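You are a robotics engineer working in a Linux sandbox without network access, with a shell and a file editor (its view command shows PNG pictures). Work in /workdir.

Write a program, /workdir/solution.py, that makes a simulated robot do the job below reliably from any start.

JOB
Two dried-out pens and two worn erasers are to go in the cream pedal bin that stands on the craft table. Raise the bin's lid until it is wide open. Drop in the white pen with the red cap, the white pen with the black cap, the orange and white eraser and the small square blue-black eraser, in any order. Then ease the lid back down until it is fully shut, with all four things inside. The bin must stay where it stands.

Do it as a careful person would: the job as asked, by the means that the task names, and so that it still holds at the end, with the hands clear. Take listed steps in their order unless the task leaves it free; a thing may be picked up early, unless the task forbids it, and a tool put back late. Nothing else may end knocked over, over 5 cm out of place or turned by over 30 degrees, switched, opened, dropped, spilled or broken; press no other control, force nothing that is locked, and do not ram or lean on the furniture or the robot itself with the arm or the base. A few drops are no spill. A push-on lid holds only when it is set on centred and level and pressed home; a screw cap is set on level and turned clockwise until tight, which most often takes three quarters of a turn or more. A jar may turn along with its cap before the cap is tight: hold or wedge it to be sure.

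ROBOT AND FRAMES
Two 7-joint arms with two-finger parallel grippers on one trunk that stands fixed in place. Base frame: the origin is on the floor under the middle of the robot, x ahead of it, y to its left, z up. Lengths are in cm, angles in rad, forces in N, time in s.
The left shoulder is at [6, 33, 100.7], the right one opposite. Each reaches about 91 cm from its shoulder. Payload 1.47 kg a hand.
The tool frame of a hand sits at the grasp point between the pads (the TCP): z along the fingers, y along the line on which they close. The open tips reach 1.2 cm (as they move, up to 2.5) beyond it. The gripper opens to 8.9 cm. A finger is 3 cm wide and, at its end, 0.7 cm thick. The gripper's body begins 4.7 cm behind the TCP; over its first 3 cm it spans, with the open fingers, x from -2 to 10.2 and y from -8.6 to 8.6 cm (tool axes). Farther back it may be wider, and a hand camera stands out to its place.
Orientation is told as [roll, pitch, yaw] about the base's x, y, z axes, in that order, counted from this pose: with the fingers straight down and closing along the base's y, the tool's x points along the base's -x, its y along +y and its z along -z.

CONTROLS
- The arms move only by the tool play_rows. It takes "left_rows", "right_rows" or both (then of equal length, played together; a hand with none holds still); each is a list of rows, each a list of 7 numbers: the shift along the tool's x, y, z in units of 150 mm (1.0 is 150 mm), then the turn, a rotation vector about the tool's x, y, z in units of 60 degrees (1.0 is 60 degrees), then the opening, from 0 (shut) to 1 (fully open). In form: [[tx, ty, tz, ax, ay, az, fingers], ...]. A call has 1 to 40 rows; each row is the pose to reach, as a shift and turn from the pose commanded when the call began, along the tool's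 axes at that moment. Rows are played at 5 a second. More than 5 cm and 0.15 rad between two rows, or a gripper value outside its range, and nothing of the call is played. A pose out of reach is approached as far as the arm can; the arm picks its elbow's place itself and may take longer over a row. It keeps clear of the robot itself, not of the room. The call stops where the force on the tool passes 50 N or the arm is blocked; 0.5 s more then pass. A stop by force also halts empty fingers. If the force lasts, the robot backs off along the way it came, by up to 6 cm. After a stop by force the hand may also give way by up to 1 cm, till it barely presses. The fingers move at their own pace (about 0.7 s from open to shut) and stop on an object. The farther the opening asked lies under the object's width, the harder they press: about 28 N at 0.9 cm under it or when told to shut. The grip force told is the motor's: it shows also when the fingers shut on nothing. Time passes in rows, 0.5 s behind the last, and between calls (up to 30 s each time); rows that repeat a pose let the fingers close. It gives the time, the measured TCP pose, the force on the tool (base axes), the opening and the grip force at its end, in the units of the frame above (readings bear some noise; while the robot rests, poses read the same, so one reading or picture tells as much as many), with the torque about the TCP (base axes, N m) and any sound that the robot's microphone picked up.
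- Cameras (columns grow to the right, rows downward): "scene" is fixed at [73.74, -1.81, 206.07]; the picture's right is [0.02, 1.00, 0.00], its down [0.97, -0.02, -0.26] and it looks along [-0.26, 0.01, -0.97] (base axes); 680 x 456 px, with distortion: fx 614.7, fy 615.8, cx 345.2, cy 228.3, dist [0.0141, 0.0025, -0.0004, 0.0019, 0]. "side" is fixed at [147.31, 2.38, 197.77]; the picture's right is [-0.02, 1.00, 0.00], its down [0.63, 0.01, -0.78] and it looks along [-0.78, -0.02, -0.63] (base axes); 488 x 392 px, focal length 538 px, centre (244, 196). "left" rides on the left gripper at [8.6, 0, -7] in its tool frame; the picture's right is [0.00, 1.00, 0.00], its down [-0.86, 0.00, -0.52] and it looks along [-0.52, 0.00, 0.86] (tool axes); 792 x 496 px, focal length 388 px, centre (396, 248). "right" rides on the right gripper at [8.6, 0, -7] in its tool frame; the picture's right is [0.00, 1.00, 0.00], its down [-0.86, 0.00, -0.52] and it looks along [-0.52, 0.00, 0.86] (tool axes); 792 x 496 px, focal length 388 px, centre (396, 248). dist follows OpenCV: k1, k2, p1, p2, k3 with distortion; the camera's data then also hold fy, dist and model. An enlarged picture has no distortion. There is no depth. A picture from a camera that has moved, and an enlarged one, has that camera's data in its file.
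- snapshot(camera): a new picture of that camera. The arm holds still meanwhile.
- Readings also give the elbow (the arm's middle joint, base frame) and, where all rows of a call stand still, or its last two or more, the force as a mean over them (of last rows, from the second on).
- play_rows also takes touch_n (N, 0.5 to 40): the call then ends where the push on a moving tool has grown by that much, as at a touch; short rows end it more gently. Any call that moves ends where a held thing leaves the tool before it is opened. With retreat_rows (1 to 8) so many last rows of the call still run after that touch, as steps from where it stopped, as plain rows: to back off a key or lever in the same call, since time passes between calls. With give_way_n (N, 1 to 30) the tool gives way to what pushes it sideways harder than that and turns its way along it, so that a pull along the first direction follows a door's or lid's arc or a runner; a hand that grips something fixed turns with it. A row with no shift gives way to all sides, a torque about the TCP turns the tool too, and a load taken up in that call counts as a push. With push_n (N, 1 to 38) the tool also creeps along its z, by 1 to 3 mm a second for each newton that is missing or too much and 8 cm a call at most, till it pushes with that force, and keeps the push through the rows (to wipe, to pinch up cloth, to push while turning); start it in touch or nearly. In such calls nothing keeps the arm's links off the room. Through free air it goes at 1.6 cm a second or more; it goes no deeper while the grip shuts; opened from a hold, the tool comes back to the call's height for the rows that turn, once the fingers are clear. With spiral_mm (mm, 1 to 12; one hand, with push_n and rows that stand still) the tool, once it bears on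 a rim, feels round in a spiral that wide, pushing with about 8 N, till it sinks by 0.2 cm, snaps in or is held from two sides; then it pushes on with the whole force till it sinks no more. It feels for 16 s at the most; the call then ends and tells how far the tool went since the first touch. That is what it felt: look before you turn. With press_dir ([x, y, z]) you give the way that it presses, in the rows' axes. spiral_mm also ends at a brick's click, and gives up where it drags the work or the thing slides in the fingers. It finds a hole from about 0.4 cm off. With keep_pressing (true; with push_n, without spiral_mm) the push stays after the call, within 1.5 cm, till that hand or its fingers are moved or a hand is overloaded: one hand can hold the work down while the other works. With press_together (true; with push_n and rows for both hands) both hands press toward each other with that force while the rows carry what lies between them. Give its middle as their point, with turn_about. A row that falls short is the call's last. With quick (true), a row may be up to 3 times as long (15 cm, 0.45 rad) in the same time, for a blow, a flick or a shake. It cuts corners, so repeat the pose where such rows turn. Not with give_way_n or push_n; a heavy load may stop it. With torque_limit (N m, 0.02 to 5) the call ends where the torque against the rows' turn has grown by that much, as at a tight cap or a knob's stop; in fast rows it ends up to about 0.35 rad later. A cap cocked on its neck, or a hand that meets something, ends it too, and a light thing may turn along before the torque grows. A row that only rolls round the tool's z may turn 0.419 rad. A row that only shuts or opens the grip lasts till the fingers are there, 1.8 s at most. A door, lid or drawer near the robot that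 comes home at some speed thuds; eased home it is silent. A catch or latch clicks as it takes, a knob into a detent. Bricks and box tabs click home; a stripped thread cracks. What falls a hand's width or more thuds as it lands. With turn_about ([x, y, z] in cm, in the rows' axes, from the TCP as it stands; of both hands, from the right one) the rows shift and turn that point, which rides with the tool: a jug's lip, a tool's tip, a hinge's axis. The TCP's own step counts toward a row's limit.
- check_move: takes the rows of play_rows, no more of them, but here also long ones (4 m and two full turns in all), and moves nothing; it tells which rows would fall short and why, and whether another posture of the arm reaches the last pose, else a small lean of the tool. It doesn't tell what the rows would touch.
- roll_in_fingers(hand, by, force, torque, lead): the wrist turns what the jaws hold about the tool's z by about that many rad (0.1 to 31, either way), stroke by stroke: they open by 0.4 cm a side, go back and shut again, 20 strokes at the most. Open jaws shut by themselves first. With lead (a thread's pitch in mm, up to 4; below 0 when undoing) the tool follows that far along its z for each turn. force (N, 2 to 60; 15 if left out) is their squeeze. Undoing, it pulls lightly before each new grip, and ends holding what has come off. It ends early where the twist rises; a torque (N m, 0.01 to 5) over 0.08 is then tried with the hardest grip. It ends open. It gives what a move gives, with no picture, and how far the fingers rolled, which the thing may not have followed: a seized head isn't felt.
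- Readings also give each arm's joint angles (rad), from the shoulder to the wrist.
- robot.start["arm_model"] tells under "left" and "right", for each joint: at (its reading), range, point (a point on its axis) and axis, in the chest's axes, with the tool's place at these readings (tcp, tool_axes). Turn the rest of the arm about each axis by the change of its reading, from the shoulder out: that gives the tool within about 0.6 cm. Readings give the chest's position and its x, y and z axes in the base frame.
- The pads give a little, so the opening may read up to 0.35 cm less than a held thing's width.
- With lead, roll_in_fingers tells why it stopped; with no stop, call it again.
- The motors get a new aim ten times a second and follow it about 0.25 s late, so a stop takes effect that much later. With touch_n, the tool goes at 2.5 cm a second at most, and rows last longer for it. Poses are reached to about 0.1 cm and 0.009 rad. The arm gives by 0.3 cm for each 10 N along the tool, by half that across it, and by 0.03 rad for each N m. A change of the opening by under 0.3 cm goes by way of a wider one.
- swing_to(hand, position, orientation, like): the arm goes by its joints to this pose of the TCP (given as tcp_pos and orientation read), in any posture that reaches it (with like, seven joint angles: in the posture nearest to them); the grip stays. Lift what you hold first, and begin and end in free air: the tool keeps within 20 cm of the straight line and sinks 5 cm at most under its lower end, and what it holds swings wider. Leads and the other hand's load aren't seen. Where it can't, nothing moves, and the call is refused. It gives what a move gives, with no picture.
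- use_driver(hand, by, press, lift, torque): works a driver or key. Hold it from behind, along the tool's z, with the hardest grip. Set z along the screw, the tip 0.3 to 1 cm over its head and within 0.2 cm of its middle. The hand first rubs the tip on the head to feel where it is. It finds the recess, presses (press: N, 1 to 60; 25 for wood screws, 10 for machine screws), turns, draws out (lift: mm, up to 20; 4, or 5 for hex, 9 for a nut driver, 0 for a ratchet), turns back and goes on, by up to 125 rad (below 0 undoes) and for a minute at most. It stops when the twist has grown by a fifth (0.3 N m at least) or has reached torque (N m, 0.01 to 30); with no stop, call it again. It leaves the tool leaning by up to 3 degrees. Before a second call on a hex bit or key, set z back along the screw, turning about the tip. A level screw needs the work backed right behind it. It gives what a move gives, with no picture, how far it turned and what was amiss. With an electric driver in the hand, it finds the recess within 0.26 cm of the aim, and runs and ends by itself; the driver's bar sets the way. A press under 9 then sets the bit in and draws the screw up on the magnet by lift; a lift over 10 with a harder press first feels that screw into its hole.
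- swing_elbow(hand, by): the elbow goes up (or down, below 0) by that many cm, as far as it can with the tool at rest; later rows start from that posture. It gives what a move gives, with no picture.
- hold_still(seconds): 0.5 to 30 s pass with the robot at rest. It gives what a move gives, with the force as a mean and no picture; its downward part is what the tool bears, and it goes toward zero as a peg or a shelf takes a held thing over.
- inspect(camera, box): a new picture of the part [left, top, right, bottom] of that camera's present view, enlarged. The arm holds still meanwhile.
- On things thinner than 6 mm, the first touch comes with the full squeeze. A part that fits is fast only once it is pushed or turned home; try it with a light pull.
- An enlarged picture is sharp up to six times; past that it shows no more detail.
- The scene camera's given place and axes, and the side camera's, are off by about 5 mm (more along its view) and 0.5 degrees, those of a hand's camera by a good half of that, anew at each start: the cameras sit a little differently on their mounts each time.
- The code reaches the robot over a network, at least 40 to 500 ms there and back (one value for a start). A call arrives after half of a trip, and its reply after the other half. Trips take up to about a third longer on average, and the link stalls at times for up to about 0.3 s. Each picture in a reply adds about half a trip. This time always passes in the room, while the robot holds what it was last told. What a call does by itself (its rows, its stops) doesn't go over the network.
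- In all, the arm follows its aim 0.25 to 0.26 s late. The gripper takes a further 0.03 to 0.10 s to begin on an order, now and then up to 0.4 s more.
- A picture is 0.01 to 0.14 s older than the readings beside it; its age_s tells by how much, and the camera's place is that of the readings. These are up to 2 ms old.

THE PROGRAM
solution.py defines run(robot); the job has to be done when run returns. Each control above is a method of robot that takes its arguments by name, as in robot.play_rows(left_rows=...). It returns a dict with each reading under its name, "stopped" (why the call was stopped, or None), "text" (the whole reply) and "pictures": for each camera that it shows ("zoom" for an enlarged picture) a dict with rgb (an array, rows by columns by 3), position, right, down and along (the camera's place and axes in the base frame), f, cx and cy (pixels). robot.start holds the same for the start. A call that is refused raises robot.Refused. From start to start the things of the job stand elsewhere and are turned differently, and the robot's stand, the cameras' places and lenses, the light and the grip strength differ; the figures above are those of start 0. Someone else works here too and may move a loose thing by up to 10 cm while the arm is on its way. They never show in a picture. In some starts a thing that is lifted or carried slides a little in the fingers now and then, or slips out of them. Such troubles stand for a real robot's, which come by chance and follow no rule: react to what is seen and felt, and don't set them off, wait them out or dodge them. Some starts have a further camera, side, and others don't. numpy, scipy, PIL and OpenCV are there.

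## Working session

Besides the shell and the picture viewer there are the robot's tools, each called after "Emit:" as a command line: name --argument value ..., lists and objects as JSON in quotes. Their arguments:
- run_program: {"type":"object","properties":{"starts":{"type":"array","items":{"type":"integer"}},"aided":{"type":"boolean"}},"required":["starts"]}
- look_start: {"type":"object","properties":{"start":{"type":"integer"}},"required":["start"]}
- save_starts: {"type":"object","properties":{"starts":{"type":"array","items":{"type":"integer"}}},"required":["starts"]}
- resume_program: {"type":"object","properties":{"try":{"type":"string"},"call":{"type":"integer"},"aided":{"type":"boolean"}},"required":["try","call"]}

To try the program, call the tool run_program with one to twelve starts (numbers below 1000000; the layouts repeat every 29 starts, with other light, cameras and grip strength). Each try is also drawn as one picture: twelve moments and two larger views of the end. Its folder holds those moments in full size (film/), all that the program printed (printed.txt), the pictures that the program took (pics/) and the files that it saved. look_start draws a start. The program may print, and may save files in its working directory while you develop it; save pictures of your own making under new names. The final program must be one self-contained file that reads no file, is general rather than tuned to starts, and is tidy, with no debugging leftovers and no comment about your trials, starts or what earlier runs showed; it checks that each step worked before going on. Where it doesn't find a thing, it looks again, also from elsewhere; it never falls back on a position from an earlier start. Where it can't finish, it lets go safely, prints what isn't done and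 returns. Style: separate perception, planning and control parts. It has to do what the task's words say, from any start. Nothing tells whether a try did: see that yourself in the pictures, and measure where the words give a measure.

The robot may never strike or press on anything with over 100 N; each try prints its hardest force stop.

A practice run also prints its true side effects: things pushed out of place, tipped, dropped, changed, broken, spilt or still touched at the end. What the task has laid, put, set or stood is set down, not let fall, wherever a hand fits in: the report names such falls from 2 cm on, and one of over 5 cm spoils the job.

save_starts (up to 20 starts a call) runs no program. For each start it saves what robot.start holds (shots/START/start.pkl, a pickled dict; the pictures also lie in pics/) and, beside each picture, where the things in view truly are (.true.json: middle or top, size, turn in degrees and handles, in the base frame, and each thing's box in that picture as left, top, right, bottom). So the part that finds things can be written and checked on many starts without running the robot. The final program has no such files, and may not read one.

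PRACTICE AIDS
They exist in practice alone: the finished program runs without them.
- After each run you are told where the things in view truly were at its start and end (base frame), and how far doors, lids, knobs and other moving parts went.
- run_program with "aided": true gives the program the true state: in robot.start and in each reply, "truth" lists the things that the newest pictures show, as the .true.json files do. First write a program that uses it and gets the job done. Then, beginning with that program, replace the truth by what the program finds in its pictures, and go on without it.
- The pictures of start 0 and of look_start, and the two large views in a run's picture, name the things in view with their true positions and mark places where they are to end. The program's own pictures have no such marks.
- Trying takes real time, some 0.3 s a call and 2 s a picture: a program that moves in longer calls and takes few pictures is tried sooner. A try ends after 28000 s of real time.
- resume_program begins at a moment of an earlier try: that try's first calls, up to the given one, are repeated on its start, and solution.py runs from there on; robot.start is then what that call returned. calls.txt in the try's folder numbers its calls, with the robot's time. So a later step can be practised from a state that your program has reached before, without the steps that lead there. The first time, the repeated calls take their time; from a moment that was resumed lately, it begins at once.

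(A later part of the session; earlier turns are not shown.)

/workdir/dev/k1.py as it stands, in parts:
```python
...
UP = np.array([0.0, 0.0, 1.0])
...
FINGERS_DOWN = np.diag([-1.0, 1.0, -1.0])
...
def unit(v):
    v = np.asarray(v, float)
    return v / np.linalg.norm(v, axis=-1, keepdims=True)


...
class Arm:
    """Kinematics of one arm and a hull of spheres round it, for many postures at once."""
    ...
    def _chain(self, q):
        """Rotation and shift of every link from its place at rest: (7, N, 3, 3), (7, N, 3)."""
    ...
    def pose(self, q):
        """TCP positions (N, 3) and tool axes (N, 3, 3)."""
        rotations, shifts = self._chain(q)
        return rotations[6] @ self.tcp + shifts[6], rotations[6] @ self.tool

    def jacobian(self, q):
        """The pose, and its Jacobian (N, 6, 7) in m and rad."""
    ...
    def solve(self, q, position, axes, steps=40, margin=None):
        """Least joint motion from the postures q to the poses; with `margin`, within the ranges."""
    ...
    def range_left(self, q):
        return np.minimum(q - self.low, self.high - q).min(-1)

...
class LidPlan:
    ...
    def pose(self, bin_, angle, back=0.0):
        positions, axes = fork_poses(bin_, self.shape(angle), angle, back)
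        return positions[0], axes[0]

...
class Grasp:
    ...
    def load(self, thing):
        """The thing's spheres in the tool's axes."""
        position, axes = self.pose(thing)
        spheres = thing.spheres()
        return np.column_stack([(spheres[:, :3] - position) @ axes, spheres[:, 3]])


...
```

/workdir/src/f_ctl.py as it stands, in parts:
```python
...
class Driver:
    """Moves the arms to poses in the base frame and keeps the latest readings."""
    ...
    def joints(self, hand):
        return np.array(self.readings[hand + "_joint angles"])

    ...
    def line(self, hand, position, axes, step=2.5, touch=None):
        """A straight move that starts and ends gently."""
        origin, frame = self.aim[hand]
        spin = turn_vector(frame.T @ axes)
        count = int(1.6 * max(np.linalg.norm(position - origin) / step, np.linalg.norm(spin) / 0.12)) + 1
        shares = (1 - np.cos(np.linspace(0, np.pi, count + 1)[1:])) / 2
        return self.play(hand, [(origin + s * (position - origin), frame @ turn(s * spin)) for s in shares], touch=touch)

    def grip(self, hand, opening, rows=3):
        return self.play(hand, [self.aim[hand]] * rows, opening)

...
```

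```bash
cd /workdir && cat runs/011_start17/printed.txt | cut -c1-330
```

```text
 [ 1.15 -0.88 -0.57  1.7  -0.53  2.17 -2.35] [ 1.14 -0.88 -0.57  1.7  -0.53  2.17 -2.34] 0.00 el 122.8 -> 122.7 tcp 123.0 1.3
 REF [ 2.13 -1.37 -0.92  1.93 -0.4   0.49 -0.66] it found no way there; nothing moved
 [ 1.64 -1.13 -0.75  1.81 -0.47  1.33 -1.5 ] [ 0.78 -0.55 -0.63  1.81  0.43  1.32 -2.17] 0.90 el 116.8 -> 127.9 tcp 129.4 3.4
 [ 2.13 -1.37 -0.92  1.93 -0.4   0.49 -0.66] [ 2.42 -0.59 -1.93  1.13 -2.09 -1.1   1.66] 2.32 el 109.7 -> 124.1 tcp 138.4 8.7
 [ 1.15 -0.88 -0.57  1.7  -0.53  2.17 -2.35] [ 1.15 -0.89 -0.57  1.7  -0.53  2.17 -2.34] 0.01 el 122.8 -> 122.7 tcp 123.0 14.0
1 0 [ 1.69 -0.98 -0.56  1.67 -0.61  2.27 -2.21] [ 1.65 -0.96 -0.56  1.68 -0.6   2.25 -2.24] 0.04 el 120.8 -> 121.2 tcp 123.0 15.5
1 1 [ 1.85 -1.05 -0.53  1.65 -0.67  2.36 -2.08] [ 1.79 -1.03 -0.54  1.66 -0.65  2.32 -2.13] 0.06 el 119.1 -> 119.7 tcp 123.0 16.5
1 2 [ 2.01 -1.13 -0.48  1.63 -0.73  2.45 -1.96] [ 1.96 -1.1  -0.5   1.64 -0.71  2.42 -2.  ] 0.05 el 117.5 -> 118.0 tcp 123.0 17.5
1 3 [ 2.16 -1.19 -0.43  1.6  -0.77  2.56 -1.82] [ 2.11 -1.17 -0.44  1.61 -0.75  2.52 -1.87] 0.05 el 116.0 -> 116.5 tcp 123.0 18.8
1 4 [ 2.32 -1.24 -0.36  1.57 -0.8   2.66 -1.68] [ 2.25 -1.22 -0.39  1.59 -0.79  2.62 -1.74] 0.06 el 114.8 -> 115.3 tcp 123.0 19.8
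1 5 [ 2.46 -1.28 -0.28  1.54 -0.81  2.76 -1.53] [ 2.41 -1.27 -0.31  1.55 -0.81  2.72 -1.58] 0.05 el 113.9 -> 114.1 tcp 123.0 20.8
 [ 1.52 -0.9  -0.57  1.69 -0.54  2.18 -2.34] [ 1.49 -0.88 -0.57  1.7  -0.53  2.17 -2.36] 0.03 el 122.5 -> 122.8 tcp 123.0 22.7
-1 0 [ 1.35 -0.82 -0.56  1.71 -0.47  2.11 -2.46] [ 1.32 -0.81 -0.56  1.71 -0.46  2.1  -2.47] 0.02 el 124.0 -> 124.2 tcp 123.0 23.8
-1 1 [ 1.16 -0.74 -0.53  1.72 -0.39  2.05 -2.57] [ 1.15 -0.74 -0.52  1.73 -0.39  2.05 -2.58] 0.02 el 125.4 -> 125.5 tcp 123.0 24.8
-1 2 [ 0.98 -0.68 -0.47  1.73 -0.32  2.01 -2.68] [ 0.98 -0.68 -0.48  1.74 -0.32  2.   -2.68] 0.01 el 126.5 -> 126.5 tcp 123.0 25.9
-1 3 [ 0.79 -0.62 -0.4   1.74 -0.25  1.97 -2.79] [ 0.78 -0.62 -0.4   1.74 -0.25  1.97 -2.79] 0.00 el 127.3 -> 127.3 tcp 123.0 27.0
-1 4 [ 0.59 -0.58 -0.31  1.75 -0.18  1.95 -2.88] [ 0.61 -0.59 -0.32  1.75 -0.19  1.95 -2.88] 0.02 el 127.9 -> 127.9 tcp 123.0 28.1
-1 5 [ 0.39 -0.56 -0.21  1.75 -0.12  1.93 -2.97] [ 0.44 -0.56 -0.24  1.75 -0.13  1.94 -2.96] 0.04 el 128.3 -> 128.3 tcp 123.0 29.1
 [ 1.52 -0.9  -0.57  1.69 -0.54  2.18 -2.34] [ 1.48 -0.88 -0.57  1.7  -0.53  2.17 -2.35] 0.03 el 122.5 -> 122.8 tcp 123.0 31.2
down [ 2.39 -1.27 -0.32  1.56 -0.81  2.71 -1.61] [26.49, 49.8, 114.33]
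still [ 2.39 -1.26 -0.32  1.56 -0.81  2.71 -1.61]
[0, 8, 0] [ 2.31 -1.31 -0.21  1.49 -0.86  2.86 -1.72] [ 2.28 -1.3  -0.24  1.49 -0.87  2.84 -1.77] [24.36, 52.55, 113.51]
[0, -8, 0] [ 2.34 -1.25 -0.34  1.57 -0.8   2.68 -1.65] [ 2.33 -1.25 -0.35  1.57 -0.8   2.67 -1.67] [25.47, 50.81, 114.6]
[0, 0, 10] [ 2.4  -0.85 -0.37  1.   -1.    2.81 -1.96] [ 2.4  -0.84 -0.38  0.98 -1.    2.81 -1.98] [21.06, 44.09, 124.08]
[0, 0, -10] [ 2.33 -1.25 -0.35  1.58 -0.8   2.66 -1.67] [ 2.35 -1.25 -0.34  1.56 -0.81  2.68 -1.66] [25.67, 50.55, 114.42]
 [ 1.52 -0.9  -0.57  1.69 -0.54  2.18 -2.34] [ 1.49 -0.88 -0.57  1.7  -0.53  2.17 -2.36] 0.03 el 122.5 -> 122.9 tcp 123.0 46.5
 [ 1.41 -1.16 -0.05  1.89 -1.02  1.92 -2.39] [ 1.36 -1.16 -0.06  1.89 -0.99  1.89 -2.41] 0.05 el 117.2 -> 117.4 tcp 136.9 47.9
1 0 [ 1.53 -1.16 -0.03  1.87 -1.09  2.02 -2.34] [ 1.47 -1.16 -0.04  1.88 -1.06  1.97 -2.36] 0.06 el 117.3 -> 117.2 tcp 137.0 48.9
1 1 [ 1.71 -1.16 -0.    1.86 -1.18  2.15 -2.28] [ 1.63 -1.16 -0.01  1.87 -1.14  2.09 -2.31] 0.08 el 117.3 -> 117.2 tcp 137.0 50.0
1 2 [ 1.88 -1.15  0.03  1.84 -1.28  2.29 -2.23] [ 1.8  -1.16  0.02  1.85 -1.23  2.22 -2.26] 0.08 el 117.4 -> 117.3 tcp 137.0 51.0
1 3 [ 2.05 -1.14  0.07  1.83 -1.38  2.43 -2.2 ] [ 1.95 -1.15  0.05  1.84 -1.32  2.35 -2.22] 0.10 el 117.6 -> 117.4 tcp 137.0 52.0
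1 4 [ 2.22 -1.13  0.11  1.83 -1.48  2.58 -2.17] [ 2.1  -1.14  0.08  1.83 -1.41  2.48 -2.18] 0.12 el 118.0 -> 117.7 tcp 137.0 53.1
1 5 [ 2.39 -1.11  0.14  1.83 -1.59  2.72 -2.16] [ 2.45 -1.1   0.15  1.83 -1.64  2.77 -2.17] 0.06 el 118.4 -> 118.6 tcp 137.0 54.3
 [ 1.36 -1.16 -0.06  1.89 -0.99  1.89 -2.41] [ 1.32 -1.15 -0.07  1.89 -0.97  1.86 -2.42] 0.04 el 117.4 -> 117.4 tcp 137.0 56.5
-1 0 [ 1.18 -1.15 -0.08  1.9  -0.89  1.77 -2.48] [ 1.21 -1.15 -0.08  1.9  -0.91  1.79 -2.47] 0.03 el 117.5 -> 117.5 tcp 137.0 57.5
-1 1 [ 1.01 -1.14 -0.1   1.92 -0.78  1.66 -2.57] [ 1.01 -1.13 -0.1   1.92 -0.78  1.66 -2.56] 0.01 el 117.8 -> 117.9 tcp 137.0 58.5
-1 2 [ 0.83 -1.12 -0.11  1.94 -0.66  1.56 -2.66] [ 0.83 -1.12 -0.11  1.94 -0.66  1.56 -2.66] 0.00 el 118.1 -> 118.2 tcp 137.0 59.7
-1 3 [ 0.66 -1.11 -0.11  1.95 -0.54  1.47 -2.76] [ 0.67 -1.11 -0.11  1.95 -0.55  1.48 -2.75] 0.01 el 118.5 -> 118.5 tcp 137.0 60.7
-1 4 [ 0.49 -1.09 -0.11  1.96 -0.41  1.41 -2.86] [ 0.5  -1.09 -0.11  1.96 -0.42  1.41 -2.86] 0.01 el 118.8 -> 118.8 tcp 137.0 61.8
-1 5 [ 0.32 -1.08 -0.1   1.97 -0.28  1.36 -2.98] [ 0.35 -1.08 -0.1   1.97 -0.31  1.37 -2.95] 0.03 el 119.1 -> 119.1 tcp 137.0 62.8
 [ 1.36 -1.16 -0.06  1.89 -0.99  1.89 -2.41] [ 1.32 -1.15 -0.07  1.89 -0.97  1.86 -2.42] 0.03 el 117.4 -> 117.4 tcp 137.0 64.7
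```

```bash
cd /workdir && cat > dev/job_sw.py <<'EOF'

import pickle, time
np.set_printoptions(precision=2,suppress=True,linewidth=200)
class View:
    def __init__(s,name,p): s.name=name; s.p=p
def run(robot):
    d=Driver(robot); h='left'; arm=d.arms[h]; log=[]
    def el(q):
        R,S=arm._chain(q); return R[3,0]@arm.points[3]+S[3,0]
    def sw(q,tag=''):
        (position,), (axes,) = arm.pose(q); q0=d.joints(h)
        o = Rotation.from_matrix(axes @ FINGERS_DOWN).as_euler("xyz")
        try:
            r=robot.swing_to(hand=h, position=position.tolist(), orientation=o.tolist(), like=q.tolist())
        except robot.Refused as e:
            log.append((tag,q0,q,None,str(e))); return
        d.readings.update(r); d.aim[h]=d.pose(h)
        log.append((tag,q0,q,d.joints(h),r['stopped']))
        return r
    def sweep(q0,name,n=9,step=.22):
        (p,),(a,)=arm.pose(q0)
        for sgn in (1,-1):
            q=q0.copy(); prev=None
            for k in range(n):
                nv=np.linalg.svd(arm.jacobian(q)[2][0])[2][-1]
                nv*=np.sign(nv[1])*-sgn if prev is None else np.sign(nv@prev); prev=nv
                q=arm.solve(q+step*nv,p,a)[0][0]
                if arm.range_left(q)<0.02 or el(q)[2]<100: break
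                sw(q,'%s %d %d'%(name,sgn,k))
            sw(q0,name+' back')
    for name,q in [('F',[1.64,-1.13,-0.75,1.81,-0.47,1.33,-1.5]),('A',[1.26,-1.,-0.7,2.14,-0.34,0.83,-0.95]),('D',[1.34,-1.48,-1.04,2.7,-0.08,0.62,-2.56]),('E',[2.61,-1.23,-1.1,1.32,-1.17,1.27,-0.67]),('G',[2.13,-1.37,-0.92,1.93,-0.4,0.49,-0.66])]:
        q=np.array(q); sw((q+d.joints(h))/2,name+' half'); sw(q,name+' first'); sweep(q,name); sw(arm.rest.copy(),'rest')
    pickle.dump(log,open('log.pkl','wb'))
EOF
cat src/a_head.py src/c_kin.py src/d_plan.py src/e_plan2.py src/f_ctl.py dev/job_sw.py > solution.py
cat > dev/t3.py <<'EOF'
import sys; sys.path.insert(0,'dev')
from k1 import *
import pickle
np.set_printoptions(precision=2,suppress=True,linewidth=200,formatter={'float':lambda x:'%5.2f'%x})
st=pickle.load(open(f'shots/17/start.pkl','rb')); arm=Arm(st,'left')
def feat(q):
    R,S=arm._chain(q); el=R[3,0]@arm.points[3]+S[3,0]; wr=R[4,0]@arm.points[4]+S[4,0]; sh=arm.points[0]
    u=unit(wr-sh); e=el-sh; e-=u*(e@u); up=unit(UP-u*u[2]); sw=np.degrees(np.arctan2(np.cross(up,e)@u,e@up))
    return 'el %3.0f %3.0f %5.1f sw %4.0f'%(*el,sw)
for tag,q0,q,got,why in pickle.load(open(sys.argv[1],'rb')):
    print('%-8s'%tag,q,feat(q),'tcp %.1f'%arm.pose(q)[0][0,2],'|', 'REF' if got is None else '%.2f %s'%(np.abs(q-got).max(),feat(got)))
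EOF
```

```text
(no output)
```

Emit:
run_program --starts '[17]' --aided true

```text
start 17: the program ran to its end; ended at 124 s after 96 calls; force stops 0; side effects: none; picture: runs/012_start17/film.png
truly, at the start (base frame, cm): pedal bin lid middle [59.9, -30.0, 112.3], turned to -0.0 degrees (shut 0.0, open 94.0); eraser middle [63.5, -13.4, 76.6], turned 17.0 degrees; pedal bin middle [60.0, -30.0, 93.2], turned -90.0 degrees; navy eraser block middle [47.1, -51.5, 76.6], turned 123.0 degrees; black fine liner middle [42.1, -49.7, 76.6], turned 0.0 degrees; red fine liner middle [41.0, 1.4, 76.6], turned 0.0 degrees; pedal middle [45.0, -30.0, 79.9], turned to -0.0 degrees (shut 0.0, open 6.0)
truly, at the end (base frame, cm): pedal bin lid middle [59.9, -30.0, 112.3], turned to -0.0 degrees (shut 0.0, open 94.0); eraser middle [63.5, -13.4, 76.6], turned 17.0 degrees; pedal bin middle [60.0, -30.0, 93.2], turned -90.0 degrees; navy eraser block middle [47.1, -51.5, 76.6], turned 123.0 degrees; black fine liner middle [42.1, -49.7, 76.6], turned 0.0 degrees; red fine liner middle [41.0, 1.4, 76.6], turned 0.0 degrees; pedal middle [45.0, -30.0, 79.9], turned to -0.0 degrees (shut 0.0, open 6.0)
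truly, parts that move: pedal bin lid turns from 0 (shut) to 94 (open) degrees: -0 at the start, -0 to -0 on the way, -0 at the end; pedal turns from 0 (shut) to 6 (open) degrees: -0 at the start, -0 to -0 on the way, -0 at the end
```

```bash
cd /workdir && python dev/t3.py runs/012_start17/log.pkl
```

```text
F half   [ 1.58 -1.01 -0.66  1.75 -0.51  1.76 -1.92] el   9  56 119.8 sw  -88 tcp 124.8 | 0.13 el   7  54 121.5 sw  -79
F first  [ 1.64 -1.13 -0.75  1.81 -0.47  1.33 -1.50] el  11  58 116.7 sw  -93 tcp 129.4 | 0.26 el   7  55 120.7 sw  -76
F 1 0    [ 1.75 -1.22 -0.71  1.80 -0.60  1.39 -1.41] el  14  58 114.7 sw -102 tcp 129.4 | 0.41 el   6  55 121.0 sw  -75
F 1 1    [ 1.86 -1.30 -0.66  1.78 -0.72  1.47 -1.33] el  17  58 112.7 sw -111 tcp 129.4 | 0.56 el   6  55 121.3 sw  -73
F 1 2    [ 1.97 -1.37 -0.60  1.77 -0.83  1.56 -1.26] el  19  58 110.8 sw -120 tcp 129.4 | 0.69 el   6  54 121.6 sw  -72
F 1 3    [ 2.08 -1.44 -0.53  1.76 -0.94  1.65 -1.19] el  22  57 109.1 sw -130 tcp 129.4 | 0.82 el   5  54 121.8 sw  -71
F 1 4    [ 2.20 -1.50 -0.45  1.74 -1.05  1.75 -1.14] el  25  55 107.6 sw -139 tcp 129.4 | 0.94 el   5  54 122.0 sw  -70
F 1 5    [ 2.32 -1.55 -0.36  1.73 -1.15  1.86 -1.09] el  27  53 106.4 sw -148 tcp 129.4 | 1.06 el   5  53 122.3 sw  -69
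F 1 6    [ 2.44 -1.58 -0.26  1.72 -1.24  1.97 -1.06] el  29  51 105.5 sw -157 tcp 129.4 | 1.17 el   5  53 122.5 sw  -68
F 1 7    [ 2.56 -1.61 -0.16  1.71 -1.34  2.08 -1.03] el  31  49 104.8 sw -166 tcp 129.4 | 1.27 el   5  53 122.5 sw  -68
F 1 8    [ 2.68 -1.62 -0.06  1.71 -1.44  2.19 -1.01] el  33  46 104.5 sw -175 tcp 129.4 | 1.38 el   4  53 122.7 sw  -67
F back   [ 1.64 -1.13 -0.75  1.81 -0.47  1.33 -1.50] el  11  58 116.7 sw  -93 tcp 129.4 | 0.43 el   4  53 122.9 sw  -65
F -1 0   [ 1.53 -1.04 -0.77  1.82 -0.34  1.28 -1.59] el   9  57 118.7 sw  -85 tcp 129.4 | 0.32 el   4  52 123.2 sw  -64
F -1 1   [ 1.43 -0.96 -0.79  1.83 -0.20  1.25 -1.69] el   7  55 120.7 sw  -76 tcp 129.4 | 0.20 el   4  52 123.3 sw  -64
F -1 2   [ 1.32 -0.87 -0.79  1.83 -0.07  1.23 -1.79] el   5  53 122.5 sw  -68 tcp 129.4 | 0.07 el   4  52 123.4 sw  -63
F -1 3   [ 1.20 -0.78 -0.77  1.83  0.06  1.23 -1.89] el   3  51 124.1 sw  -59 tcp 129.4 | 0.00 el   3  51 124.2 sw  -59
F -1 4   [ 1.08 -0.70 -0.74  1.83  0.19  1.25 -1.99] el   2  49 125.6 sw  -51 tcp 129.4 | 0.01 el   2  49 125.5 sw  -51
F -1 5   [ 0.94 -0.63 -0.70  1.82  0.31  1.27 -2.07] el   1  46 126.8 sw  -43 tcp 129.4 | 0.01 el   1  46 126.7 sw  -44
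F -1 6   [ 0.80 -0.56 -0.64  1.81  0.42  1.31 -2.15] el  -0  44 127.7 sw  -36 tcp 129.4 | 0.00 el  -0  44 127.7 sw  -36
F -1 7   [ 0.65 -0.51 -0.57  1.81  0.51  1.35 -2.22] el  -1  41 128.5 sw  -29 tcp 129.4 | 0.01 el  -1  42 128.5 sw  -29
F -1 8   [ 0.49 -0.46 -0.48  1.80  0.60  1.39 -2.28] el  -1  39 129.0 sw  -23 tcp 129.4 | 0.03 el  -1  40 129.0 sw  -23
F back   [ 1.64 -1.13 -0.75  1.81 -0.47  1.33 -1.50] el  11  58 116.7 sw  -93 tcp 129.4 | 0.76 el   1  47 126.6 sw  -45
rest     [ 1.52 -0.90 -0.57  1.69 -0.54  2.18 -2.34] el   8  53 122.5 sw  -81 tcp 123.0 | 0.03 el   7  53 122.8 sw  -79
A half   [ 1.37 -0.94 -0.64  1.92 -0.43  1.50 -1.65] el   5  54 121.4 sw  -72 tcp 123.6 | 0.04 el   4  54 122.0 sw  -69
A first  [ 1.26 -1.00 -0.70  2.14 -0.34  0.83 -0.95] el   2  55 119.9 sw  -67 tcp 128.1 | 0.58 el  -4  47 125.2 sw  -39
A 1 0    [ 1.36 -1.07 -0.72  2.13 -0.48  0.87 -0.85] el   4  57 118.2 sw  -75 tcp 128.1 | 0.54 el  -2  50 123.7 sw  -48
A 1 1    [ 1.46 -1.15 -0.72  2.12 -0.62  0.93 -0.75] el   7  58 116.4 sw  -82 tcp 128.1 | 0.56 el  -1  52 122.6 sw  -54
A 1 2    [ 1.56 -1.23 -0.72  2.10 -0.76  1.01 -0.67] el   9  59 114.4 sw  -90 tcp 128.1 | 0.46 el   2  55 120.3 sw  -66
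A 1 3    [ 1.67 -1.31 -0.70  2.09 -0.88  1.09 -0.59] el  12  60 112.2 sw  -99 tcp 128.1 | 0.59 el   2  55 120.4 sw  -65
A 1 4    [ 1.78 -1.39 -0.66  2.07 -1.00  1.19 -0.52] el  15  60 110.1 sw -107 tcp 128.1 | 0.70 el   2  55 120.4 sw  -65
A 1 5    [ 1.89 -1.47 -0.61  2.06 -1.10  1.30 -0.47] el  18  59 108.0 sw -116 tcp 128.1 | 0.81 el   2  55 120.4 sw  -65
A 1 6    [ 2.01 -1.54 -0.55  2.05 -1.20  1.42 -0.42] el  21  58 106.0 sw -125 tcp 128.1 | 0.91 el   2  55 120.4 sw  -65
A 1 7    [ 2.13 -1.61 -0.48  2.04 -1.30  1.54 -0.39] el  24  57 104.2 sw -134 tcp 128.1 | 1.00 el   2  55 120.4 sw  -65
A 1 8    [ 2.25 -1.67 -0.40  2.04 -1.38  1.66 -0.37] el  26  55 102.7 sw -143 tcp 128.1 | 1.09 el   2  55 120.4 sw  -65
A back   [ 1.26 -1.00 -0.70  2.14 -0.34  0.83 -0.95] el   2  55 119.9 sw  -67 tcp 128.1 | 0.05 el   2  55 120.4 sw  -65
A -1 0   [ 1.16 -0.93 -0.67  2.15 -0.19  0.80 -1.05] el   1  54 121.4 sw  -60 tcp 128.1 | 0.03 el   0  53 121.7 sw  -59
A -1 1   [ 1.06 -0.87 -0.63  2.15 -0.05  0.79 -1.16] el  -1  52 122.8 sw  -54 tcp 128.1 | 0.00 el  -1  52 122.8 sw  -54
A -1 2   [ 0.95 -0.82 -0.58  2.15  0.09  0.79 -1.26] el  -2  50 124.0 sw  -47 tcp 128.1 | 0.00 el  -2  50 124.0 sw  -47
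A -1 3   [ 0.83 -0.77 -0.53  2.15  0.23  0.81 -1.36] el  -3  47 125.0 sw  -40 tcp 128.1 | 0.01 el  -3  47 124.9 sw  -40
A -1 4   [ 0.71 -0.72 -0.46  2.14  0.36  0.83 -1.46] el  -4  45 125.9 sw  -34 tcp 128.1 | 0.01 el  -4  45 125.8 sw  -34
A -1 5   [ 0.58 -0.68 -0.39  2.13  0.48  0.87 -1.54] el  -5  43 126.6 sw  -27 tcp 128.1 | 0.02 el  -5  43 126.5 sw  -28
A -1 6   [ 0.44 -0.64 -0.31  2.12  0.59  0.92 -1.62] el  -6  40 127.2 sw  -21 tcp 128.1 | 0.03 el  -6  41 127.0 sw  -22
A -1 7   [ 0.29 -0.62 -0.22  2.11  0.69  0.97 -1.69] el  -6  38 127.6 sw  -14 tcp 128.1 | 0.02 el  -6  38 127.5 sw  -15
A -1 8   [ 0.13 -0.60 -0.13  2.10  0.79  1.03 -1.75] el  -6  35 127.8 sw   -8 tcp 128.1 | 0.01 el  -6  35 127.8 sw   -9
A back   [ 1.26 -1.00 -0.70  2.14 -0.34  0.83 -0.95] el   2  55 119.9 sw  -67 tcp 128.1 | 0.59 el  -4  47 125.1 sw  -39
rest     [ 1.52 -0.90 -0.57  1.69 -0.54  2.18 -2.34] el   8  53 122.5 sw  -81 tcp 123.0 | 0.03 el   7  53 122.8 sw  -78
D half   [ 1.41 -1.18 -0.81  2.20 -0.30  1.39 -2.46] el   6  59 115.2 sw  -81 tcp 114.6 | 0.01 el   5  59 115.6 sw  -80
D first  [ 1.34 -1.48 -1.04  2.70 -0.08  0.62 -2.56] el   4  62 106.0 sw  -86 tcp 113.1 | 0.45 el   0  60 112.6 sw  -71
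D 1 0    [ 1.39 -1.56 -1.07  2.70 -0.24  0.63 -2.44] el   5  63 103.6 sw  -91 tcp 113.1 | 0.61 el   0  60 112.6 sw  -71
D 1 1    [ 1.43 -1.64 -1.09  2.69 -0.39  0.66 -2.33] el   7  63 101.1 sw  -97 tcp 113.1 | 0.73 el   1  60 112.0 sw  -72
D back   [ 1.34 -1.48 -1.04  2.70 -0.08  0.62 -2.56] el   4  62 106.0 sw  -86 tcp 113.1 | 0.44 el   0  60 112.4 sw  -71
D -1 0   [ 1.29 -1.40 -1.01  2.70  0.08  0.62 -2.68] el   2  62 108.4 sw  -81 tcp 113.1 | 0.01 el   3  62 108.3 sw  -81
D -1 1   [ 1.24 -1.33 -0.97  2.70  0.24  0.63 -2.79] el   1  61 110.6 sw  -76 tcp 113.1 | 0.04 el   2  61 110.1 sw  -77
D -1 2   [ 1.19 -1.25 -0.93  2.69  0.39  0.66 -2.91] el  -0  59 112.9 sw  -70 tcp 113.1 | 0.02 el   0  60 112.6 sw  -71
D -1 3   [ 1.13 -1.17 -0.89  2.68  0.54  0.71 -3.02] el  -1  58 115.2 sw  -64 tcp 113.1 | 0.00 el  -1  58 115.3 sw  -64
D back   [ 1.34 -1.48 -1.04  2.70 -0.08  0.62 -2.56] el   4  62 106.0 sw  -86 tcp 113.1 | 0.46 el   0  60 112.8 sw  -71
rest     [ 1.52 -0.90 -0.57  1.69 -0.54  2.18 -2.34] el   8  53 122.5 sw  -81 tcp 123.0 | 0.03 el   7  53 122.9 sw  -78
E half   [ 2.05 -1.05 -0.83  1.51 -0.85  1.72 -1.51] el  20  52 118.3 sw  -96 tcp 125.2 | 0.55 el  11  48 126.1 sw  -53
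E first  [ 2.61 -1.23 -1.10  1.32 -1.17  1.27 -0.67] el  31  43 112.8 sw  -98 tcp 120.4 | 0.86 el  24  41 123.1 sw  -49
E 1 0    [ 2.66 -1.32 -0.99  1.31 -1.30  1.36 -0.64] el  33  42 110.9 sw -107 tcp 120.4 | 0.99 el  24  41 123.1 sw  -49
E 1 1    [ 2.72 -1.39 -0.88  1.31 -1.43  1.45 -0.63] el  33  41 109.1 sw -117 tcp 120.4 | 1.09 el  24  41 122.8 sw  -51
E 1 2    [ 2.79 -1.47 -0.77  1.31 -1.56  1.55 -0.62] el  34  39 107.5 sw -126 tcp 120.4 | 1.22 el  24  41 122.8 sw  -51
E 1 3    [ 2.87 -1.53 -0.65  1.31 -1.69  1.64 -0.63] el  35  38 106.1 sw -135 tcp 120.4 | 1.31 el  25  41 122.5 sw  -52
E 1 4    [ 2.95 -1.59 -0.53  1.31 -1.82  1.73 -0.64] el  35  36 104.8 sw -144 tcp 120.4 | 1.44 el  25  41 122.5 sw  -52
E 1 5    [ 3.03 -1.63 -0.41  1.32 -1.94  1.82 -0.66] el  36  34 103.8 sw -152 tcp 120.4 | 1.54 el  25  41 122.2 sw  -54
E back   [ 2.61 -1.23 -1.10  1.32 -1.17  1.27 -0.67] el  31  43 112.8 sw  -98 tcp 120.4 | 0.76 el  25  41 122.2 sw  -54
E -1 0   [ 2.56 -1.14 -1.20  1.33 -1.03  1.18 -0.71] el  30  43 114.7 sw  -89 tcp 120.4 | 0.63 el  25  41 122.2 sw  -54
E -1 1   [ 2.53 -1.05 -1.30  1.34 -0.89  1.11 -0.75] el  29  43 116.6 sw  -80 tcp 120.4 | 0.03 el  29  43 117.0 sw  -78
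E -1 2   [ 2.50 -0.95 -1.39  1.36 -0.74  1.04 -0.81] el  28  43 118.5 sw  -72 tcp 120.4 | 0.02 el  28  43 118.7 sw  -71
E -1 3   [ 2.48 -0.86 -1.48  1.37 -0.59  0.98 -0.88] el  26  42 120.2 sw  -64 tcp 120.4 | 0.00 el  26  42 120.2 sw  -64
E -1 4   [ 2.47 -0.77 -1.57  1.38 -0.44  0.94 -0.95] el  25  42 121.8 sw  -56 tcp 120.4 | 0.01 el  25  42 121.7 sw  -56
E -1 5   [ 2.47 -0.68 -1.66  1.39 -0.29  0.90 -1.03] el  24  40 123.3 sw  -48 tcp 120.4 | 0.03 el  24  41 123.0 sw  -50
E -1 6   [ 2.49 -0.59 -1.76  1.39 -0.13  0.89 -1.12] el  23  39 124.5 sw  -41 tcp 120.4 | 0.06 el  23  40 124.1 sw  -43
E -1 7   [ 2.53 -0.51 -1.87  1.40  0.01  0.88 -1.20] el  22  38 125.5 sw  -34 tcp 120.4 | 0.07 el  22  38 125.1 sw  -37
E -1 8   [ 2.59 -0.44 -2.00  1.39  0.15  0.89 -1.27] el  21  36 126.3 sw  -28 tcp 120.4 | 0.08 el  21  37 125.9 sw  -32
E back   [ 2.61 -1.23 -1.10  1.32 -1.17  1.27 -0.67] el  31  43 112.8 sw  -98 tcp 120.4 | 0.86 el  24  41 123.1 sw  -49
rest     [ 1.52 -0.90 -0.57  1.69 -0.54  2.18 -2.34] el   8  53 122.5 sw  -81 tcp 123.0 | 0.01 el   8  53 122.6 sw  -80
G half   [ 1.82 -1.13 -0.74  1.81 -0.47  1.33 -1.50] el  16  56 116.7 sw  -93 tcp 129.5 | 0.94 el   1  43 128.2 sw  -31
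G first  [ 2.13 -1.37 -0.92  1.93 -0.40  0.49 -0.66] el  24  55 109.7 sw -100 tcp 138.4 | 2.29 el  22  41 124.4 sw  -38
G 1 0    [ 2.19 -1.44 -0.89  1.92 -0.56  0.53 -0.55] el  26  54 107.9 sw -106 tcp 138.4 | 1.77 el   9  47 127.0 sw  -40
G 1 1    [ 2.25 -1.51 -0.85  1.90 -0.72  0.58 -0.46] el  27  53 106.0 sw -112 tcp 138.4 | 1.93 el   9  47 127.0 sw  -40
G 1 2    [ 2.32 -1.58 -0.80  1.88 -0.87  0.65 -0.37] el  29  52 104.1 sw -118 tcp 138.4 | 2.08 el   9  47 127.0 sw  -40
G 1 3    [ 2.40 -1.65 -0.73  1.87 -1.01  0.73 -0.30] el  30  50 102.2 sw -126 tcp 138.4 | 2.22 el   9  47 127.0 sw  -40
G 1 4    [ 2.49 -1.72 -0.65  1.86 -1.14  0.83 -0.24] el  32  48 100.3 sw -133 tcp 138.4 | 1.91 el  23  41 124.0 sw  -41
G back   [ 2.13 -1.37 -0.92  1.93 -0.40  0.49 -0.66] el  24  55 109.7 sw -100 tcp 138.4 | 1.61 el   9  47 127.1 sw  -40
G -1 0   [ 2.08 -1.31 -0.94  1.94 -0.23  0.47 -0.77] el  23  55 111.4 sw  -95 tcp 138.4 | 1.45 el   9  47 127.0 sw  -40
G -1 1   [ 2.03 -1.24 -0.95  1.94 -0.07  0.45 -0.89] el  22  55 113.1 sw  -91 tcp 138.4 | 1.28 el   9  47 127.0 sw  -40
G -1 2   [ 1.98 -1.18 -0.96  1.94  0.10  0.46 -1.00] el  20  55 114.7 sw  -86 tcp 138.4 | 1.11 el   9  47 127.0 sw  -40
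G -1 3   [ 1.93 -1.11 -0.96  1.94  0.27  0.47 -1.12] el  19  55 116.4 sw  -81 tcp 138.4 | 0.95 el   9  47 127.0 sw  -40
G -1 4   [ 1.88 -1.04 -0.97  1.93  0.43  0.50 -1.23] el  17  54 118.0 sw  -76 tcp 138.4 | 0.78 el   9  47 127.0 sw  -40
G -1 5   [ 1.82 -0.97 -0.98  1.91  0.60  0.54 -1.34] el  16  54 119.7 sw  -71 tcp 138.4 | 0.62 el   9  47 127.0 sw  -40
G -1 6   [ 1.76 -0.89 -0.99  1.90  0.75  0.60 -1.43] el  14  53 121.5 sw  -65 tcp 138.4 | 0.01 el  14  53 121.4 sw  -65
G -1 7   [ 1.69 -0.80 -0.99  1.88  0.90  0.67 -1.51] el  13  51 123.2 sw  -58 tcp 138.4 | 0.01 el  13  51 123.3 sw  -58
G -1 8   [ 1.60 -0.70 -1.00  1.87  1.04  0.76 -1.58] el  11  50 124.9 sw  -51 tcp 138.4 | 0.00 el  11  50 124.9 sw  -51
G back   [ 2.13 -1.37 -0.92  1.93 -0.40  0.49 -0.66] el  24  55 109.7 sw -100 tcp 138.4 | 1.44 el  11  50 124.9 sw  -51
rest     [ 1.52 -0.90 -0.57  1.69 -0.54  2.18 -2.34] el   8  53 122.5 sw  -81 tcp 123.0 | 0.01 el   8  53 122.5 sw  -80
```

```bash
cd /workdir && cat > dev/job_sw.py <<'EOF'

import pickle, time
np.set_printoptions(precision=2,suppress=True,linewidth=200)
class View:
    def __init__(s,name,p): s.name=name; s.p=p
def run(robot):
    d=Driver(robot); h='left'; arm=d.arms[h]; log=[]
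    def el(q):
        R,S=arm._chain(q); return R[3,0]@arm.points[3]+S[3,0]
    def sw(q,tag=''):
        (position,), (axes,) = arm.pose(q); q0=d.joints(h)
        o = Rotation.from_matrix(axes @ FINGERS_DOWN).as_euler("xyz")
        try:
            r=robot.swing_to(hand=h, position=position.tolist(), orientation=o.tolist(), like=q.tolist())
        except robot.Refused as e:
            print(tag,'REF'); return
        d.readings.update(r); d.aim[h]=d.pose(h)
        print(tag,q,d.joints(h),'el %.1f -> %.1f'%(el(q)[2],el(d.joints(h))[2]),'err',d.pose(h)[0]-position)
        return r
    for name,q in [('F',[1.64,-1.13,-0.75,1.81,-0.47,1.33,-1.5]),('D',[1.34,-1.48,-1.04,2.7,-0.08,0.62,-2.56]),('E',[2.61,-1.23,-1.1,1.32,-1.17,1.27,-0.67])]:
        q=np.array(q); sw((q+d.joints(h))/2,name+' half'); sw(q,name+' first')
        r=robot.swing_elbow(hand=h,by=el(q)[2]-el(d.joints(h))[2]-3); d.readings.update(r); print('down',d.joints(h),r[h+'_elbow'])
        d.grip(h,8,15); print('still',d.joints(h))
        for sh in ([0,8,0],[0,-8,0],[0,0,10],[0,0,-10],[-8,0,0],[8,0,0]):
            p,a=d.aim[h]; qq=d.joints(h)
            for s in np.linspace(0,1,11)[1:]: qq=arm.solve(qq,p+s*np.array(sh),a,steps=4)[0][0]
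            d.line(h,p+sh,a); print(sh,qq,d.joints(h),d.readings[h+'_elbow'])
        sw(d.joints(h),'same'); 
        r=robot.swing_elbow(hand=h,by=el(q)[2]-el(d.joints(h))[2]-3); d.readings.update(r); print('down',d.joints(h),r[h+'_elbow'])
        sw(d.joints(h)+np.eye(7)[0]*-.1,'j1');  sw(d.joints(h)+np.eye(7)[6]*.2,'j7'); sw(d.joints(h)+np.eye(7)[5]*.2,'j6')
        sw(arm.rest.copy(),'rest')
EOF
cat src/a_head.py src/c_kin.py src/d_plan.py src/e_plan2.py src/f_ctl.py dev/job_sw.py > solution.py
```

```text
(no output)
```

Emit:
run_program --starts '[17]' --aided true

```text
start 17: the program ran to its end; ended at 86 s after 48 calls; force stops 0; side effects: none; picture: runs/013_start17/film.png
truly, at the start (base frame, cm): pedal bin lid middle [59.9, -30.0, 112.3], turned to -0.0 degrees (shut 0.0, open 94.0); eraser middle [63.5, -13.4, 76.6], turned 17.0 degrees; pedal bin middle [60.0, -30.0, 93.2], turned -90.0 degrees; navy eraser block middle [47.1, -51.5, 76.6], turned 123.0 degrees; black fine liner middle [42.1, -49.7, 76.6], turned 0.0 degrees; red fine liner middle [41.0, 1.4, 76.6], turned 0.0 degrees; pedal middle [45.0, -30.0, 79.9], turned to -0.0 degrees (shut 0.0, open 6.0)
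truly, at the end (base frame, cm): pedal bin lid middle [59.9, -30.0, 112.3], turned to -0.0 degrees (shut 0.0, open 94.0); eraser middle [63.5, -13.4, 76.6], turned 17.0 degrees; pedal bin middle [60.0, -30.0, 93.2], turned -90.0 degrees; navy eraser block middle [47.1, -51.5, 76.6], turned 123.0 degrees; black fine liner middle [42.1, -49.7, 76.6], turned 0.0 degrees; red fine liner middle [41.0, 1.4, 76.6], turned 0.0 degrees; pedal middle [45.0, -30.0, 79.9], turned to -0.0 degrees (shut 0.0, open 6.0)
truly, parts that move: pedal bin lid turns from 0 (shut) to 94 (open) degrees: -0 at the start, -0 to -0 on the way, -0 at the end; pedal turns from 0 (shut) to 6 (open) degrees: -0 at the start, -0 to -0 on the way, -0 at the end; embossing machine crank turns from 0 (shut) to 360 (open) degrees: 0 at the start, 0 to 0 on the way, 0 at the end; stamping platform lid turns from 0 (shut) to 115 (open) degrees: -0.2 at the start, -0.2 to -0.2 on the way, -0.2 at the end
03.3 -> 103.3 err [-0.05  0.06  0.03]
down [ 1.39 -1.57 -1.07  2.69 -0.25  0.64 -2.43] [5.29, 62.72, 103.32]
j1 [ 1.29 -1.57 -1.07  2.69 -0.25  0.64 -2.43] [ 1.3  -1.58 -1.07  2.69 -0.27  0.65 -2.42] el 103.3 -> 103.1 err [ 0.02 -0.02 -0.02]
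j7 [ 1.3  -1.58 -1.07  2.69 -0.27  0.65 -2.22] [ 1.28 -1.54 -1.06  2.69 -0.19  0.64 -2.28] el 103.1 -> 104.2 err [ 0.04  0.   -0.03]
j6 [ 1.28 -1.54 -1.06  2.69 -0.19  0.84 -2.28] [ 1.1  -1.25 -0.95  2.68  0.26  0.85 -2.64] el 104.2 -> 112.8 err [ 0.01 -0.01  0.01]
rest [ 1.52 -0.9  -0.57  1.69 -0.54  2.18 -2.34] [ 1.49 -0.88 -0.57  1.7  -0.53  2.16 -2.36] el 122.5 -> 122.7 err [0.03 0.   0.02]
E half [ 2.05 -1.06 -0.83  1.51 -0.85  1.72 -1.52] [ 1.74 -0.74 -0.99  1.55 -0.44  1.49 -1.76] el 118.2 -> 124.3 err [-0.03 -0.02  0.02]
E first [ 2.61 -1.23 -1.1   1.32 -1.17  1.27 -0.67] [ 2.48 -0.69 -1.65  1.38 -0.3   0.91 -1.02] el 112.8 -> 123.1 err [0.01 0.04 0.01]
down [ 2.69 -1.35 -0.94  1.31 -1.36  1.4  -0.64] [32.97, 41.46, 110.05]
still [ 2.69 -1.35 -0.94  1.31 -1.36  1.4  -0.64]
[0, 8, 0] [ 2.53 -1.4  -0.87  1.38 -1.31  1.47 -0.71] [ 2.53 -1.41 -0.87  1.38 -1.31  1.47 -0.71] [31.82, 46.16, 108.57]
[0, -8, 0] [ 2.69 -1.35 -0.94  1.31 -1.36  1.41 -0.64] [ 2.69 -1.35 -0.94  1.31 -1.36  1.4  -0.63] [33.07, 41.17, 110.46]
[0, 0, 10] [ 2.94 -1.06 -0.94  0.77 -1.31  1.57 -0.78] [ 2.93 -1.06 -0.97  0.78 -1.28  1.55 -0.78] [30.16, 33.6, 117.45]
[0, 0, -10] [ 2.68 -1.33 -0.97  1.31 -1.33  1.39 -0.64] [ 2.69 -1.35 -0.94  1.31 -1.37  1.41 -0.64] [32.7, 41.1, 109.82]
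[-8, 0, 0] [ 2.54 -1.41 -0.88  1.65 -1.35  1.41 -0.44] [ 2.53 -1.41 -0.88  1.65 -1.35  1.4  -0.44] [31.61, 46.13, 108.8]
[8, 0, 0] [ 2.69 -1.35 -0.94  1.31 -1.36  1.4  -0.64] [ 2.69 -1.35 -0.95  1.3  -1.36  1.4  -0.64] [32.9, 41.1, 110.13]
same [ 2.69 -1.35 -0.95  1.3  -1.36  1.4  -0.64] [ 2.6  -1.2  -1.13  1.31 -1.14  1.25 -0.68] el 110.2 -> 113.3 err [-0.   -0.03 -0.01]
down [ 2.71 -1.36 -0.93  1.3  -1.38  1.42 -0.64] [33.32, 41.11, 109.96]
j1 [ 2.61 -1.36 -0.93  1.3  -1.38  1.42 -0.64] [ 2.51 -1.22 -1.12  1.31 -1.15  1.26 -0.69] el 109.8 -> 113.1 err [-0.01  0.    0.01]
j7 [ 2.51 -1.22 -1.12  1.31 -1.15  1.26 -0.49] [ 2.48 -1.17 -1.17  1.32 -1.08  1.22 -0.5 ] el 113.1 -> 114.0 err [-0.    0.07  0.01]
j6 [ 2.48 -1.17 -1.17  1.32 -1.08  1.42 -0.5 ] [ 2.45 -1.11 -1.24  1.33 -1.    1.36 -0.53] el 114.0 -> 115.2 err [ 0.03  0.01 -0.04]
rest [ 1.52 -0.9  -0.57  1.69 -0.54  2.18 -2.34] [ 1.49 -0.88 -0.57  1.7  -0.53  2.17 -2.36] el 122.5 -> 122.7 err [-0.02 -0.02  0.03]
```

```bash
cd /workdir && head -22 runs/013_start17/printed.txt
```

```text
F half [ 1.58 -1.01 -0.66  1.75 -0.51  1.76 -1.92] [ 1.45 -0.93 -0.67  1.76 -0.41  1.7  -2.01] el 119.8 -> 121.5 err [0.03 0.04 0.03]
F first [ 1.64 -1.13 -0.75  1.81 -0.47  1.33 -1.5 ] [ 1.43 -0.95 -0.79  1.82 -0.21  1.26 -1.69] el 116.7 -> 120.7 err [0.01 0.01 0.04]
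down [ 1.77 -1.23 -0.7   1.79 -0.62  1.41 -1.39] [14.38, 57.96, 114.2]
still [ 1.77 -1.23 -0.7   1.79 -0.62  1.41 -1.4 ]
[0, 8, 0] [ 1.71 -1.29 -0.69  1.68 -0.6   1.57 -1.5 ] [ 1.71 -1.29 -0.69  1.68 -0.6   1.56 -1.51] [13.15, 59.21, 112.65]
[0, -8, 0] [ 1.77 -1.23 -0.71  1.79 -0.62  1.41 -1.39] [ 1.77 -1.23 -0.71  1.79 -0.62  1.41 -1.4 ] [14.71, 58.09, 114.07]
[0, 0, 10] [ 1.9  -0.96 -0.69  1.33 -0.54  1.6  -1.42] [ 1.9  -0.95 -0.69  1.33 -0.53  1.59 -1.43] [16.12, 52.16, 120.96]
[0, 0, -10] [ 1.76 -1.22 -0.71  1.79 -0.61  1.41 -1.4 ] [ 1.77 -1.23 -0.71  1.79 -0.62  1.41 -1.4 ] [14.32, 57.93, 114.35]
[-8, 0, 0] [ 1.64 -1.31 -0.55  1.97 -0.55  1.43 -1.29] [ 1.64 -1.32 -0.55  1.98 -0.56  1.43 -1.29] [10.64, 59.97, 112.24]
[8, 0, 0] [ 1.77 -1.22 -0.71  1.79 -0.61  1.41 -1.4 ] [ 1.77 -1.23 -0.71  1.79 -0.62  1.41 -1.4 ] [14.35, 58.06, 114.22]
same [ 1.77 -1.23 -0.71  1.79 -0.62  1.41 -1.4 ] [ 0.97 -0.64 -0.72  1.82  0.28  1.27 -2.06] el 114.3 -> 126.6 err [-0.    0.03 -0.05]
down [ 1.81 -1.26 -0.69  1.78 -0.66  1.43 -1.37] [15.59, 58.16, 113.55]
j1 [ 1.71 -1.26 -0.69  1.78 -0.66  1.43 -1.37] [ 1.1  -0.78 -0.78  1.82  0.07  1.24 -1.9 ] el 113.6 -> 124.2 err [-0.    0.05 -0.02]
j7 [ 1.1  -0.78 -0.78  1.82  0.07  1.24 -1.7 ] [ 1.09 -0.77 -0.78  1.82  0.08  1.24 -1.7 ] el 124.2 -> 124.4 err [-0.02  0.    0.03]
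j6 [ 1.09 -0.77 -0.78  1.82  0.08  1.44 -1.7 ] [ 1.1  -0.78 -0.78  1.82  0.08  1.44 -1.71] el 124.4 -> 124.3 err [-0.01 -0.03 -0.02]
rest [ 1.52 -0.9  -0.57  1.69 -0.54  2.18 -2.34] [ 1.48 -0.89 -0.57  1.7  -0.52  2.16 -2.36] el 122.5 -> 122.7 err [ 0.   -0.01  0.02]
D half [ 1.41 -1.18 -0.8   2.2  -0.3   1.39 -2.46] [ 1.4  -1.17 -0.81  2.2  -0.29  1.39 -2.47] el 115.2 -> 115.5 err [ 0.03 -0.02 -0.07]
D first [ 1.34 -1.48 -1.04  2.7  -0.08  0.62 -2.56] [ 1.2  -1.26 -0.94  2.68  0.38  0.66 -2.9 ] el 106.0 -> 112.7 err [0.02 0.05 0.05]
down [ 1.39 -1.57 -1.07  2.69 -0.26  0.64 -2.43] [5.41, 62.73, 103.26]
still [ 1.39 -1.57 -1.07  2.69 -0.26  0.64 -2.43]
[0, 8, 0] [ 1.23 -1.69 -1.08  2.6  -0.23  0.93 -2.49] [ 1.23 -1.69 -1.08  2.6  -0.23  0.93 -2.49] [0.78, 62.48, 99.93]
[0, -8, 0] [ 1.39 -1.57 -1.07  2.69 -0.25  0.64 -2.43] [ 1.4  -1.56 -1.07  2.69 -0.25  0.64 -2.43] [5.39, 62.57, 103.45]
```

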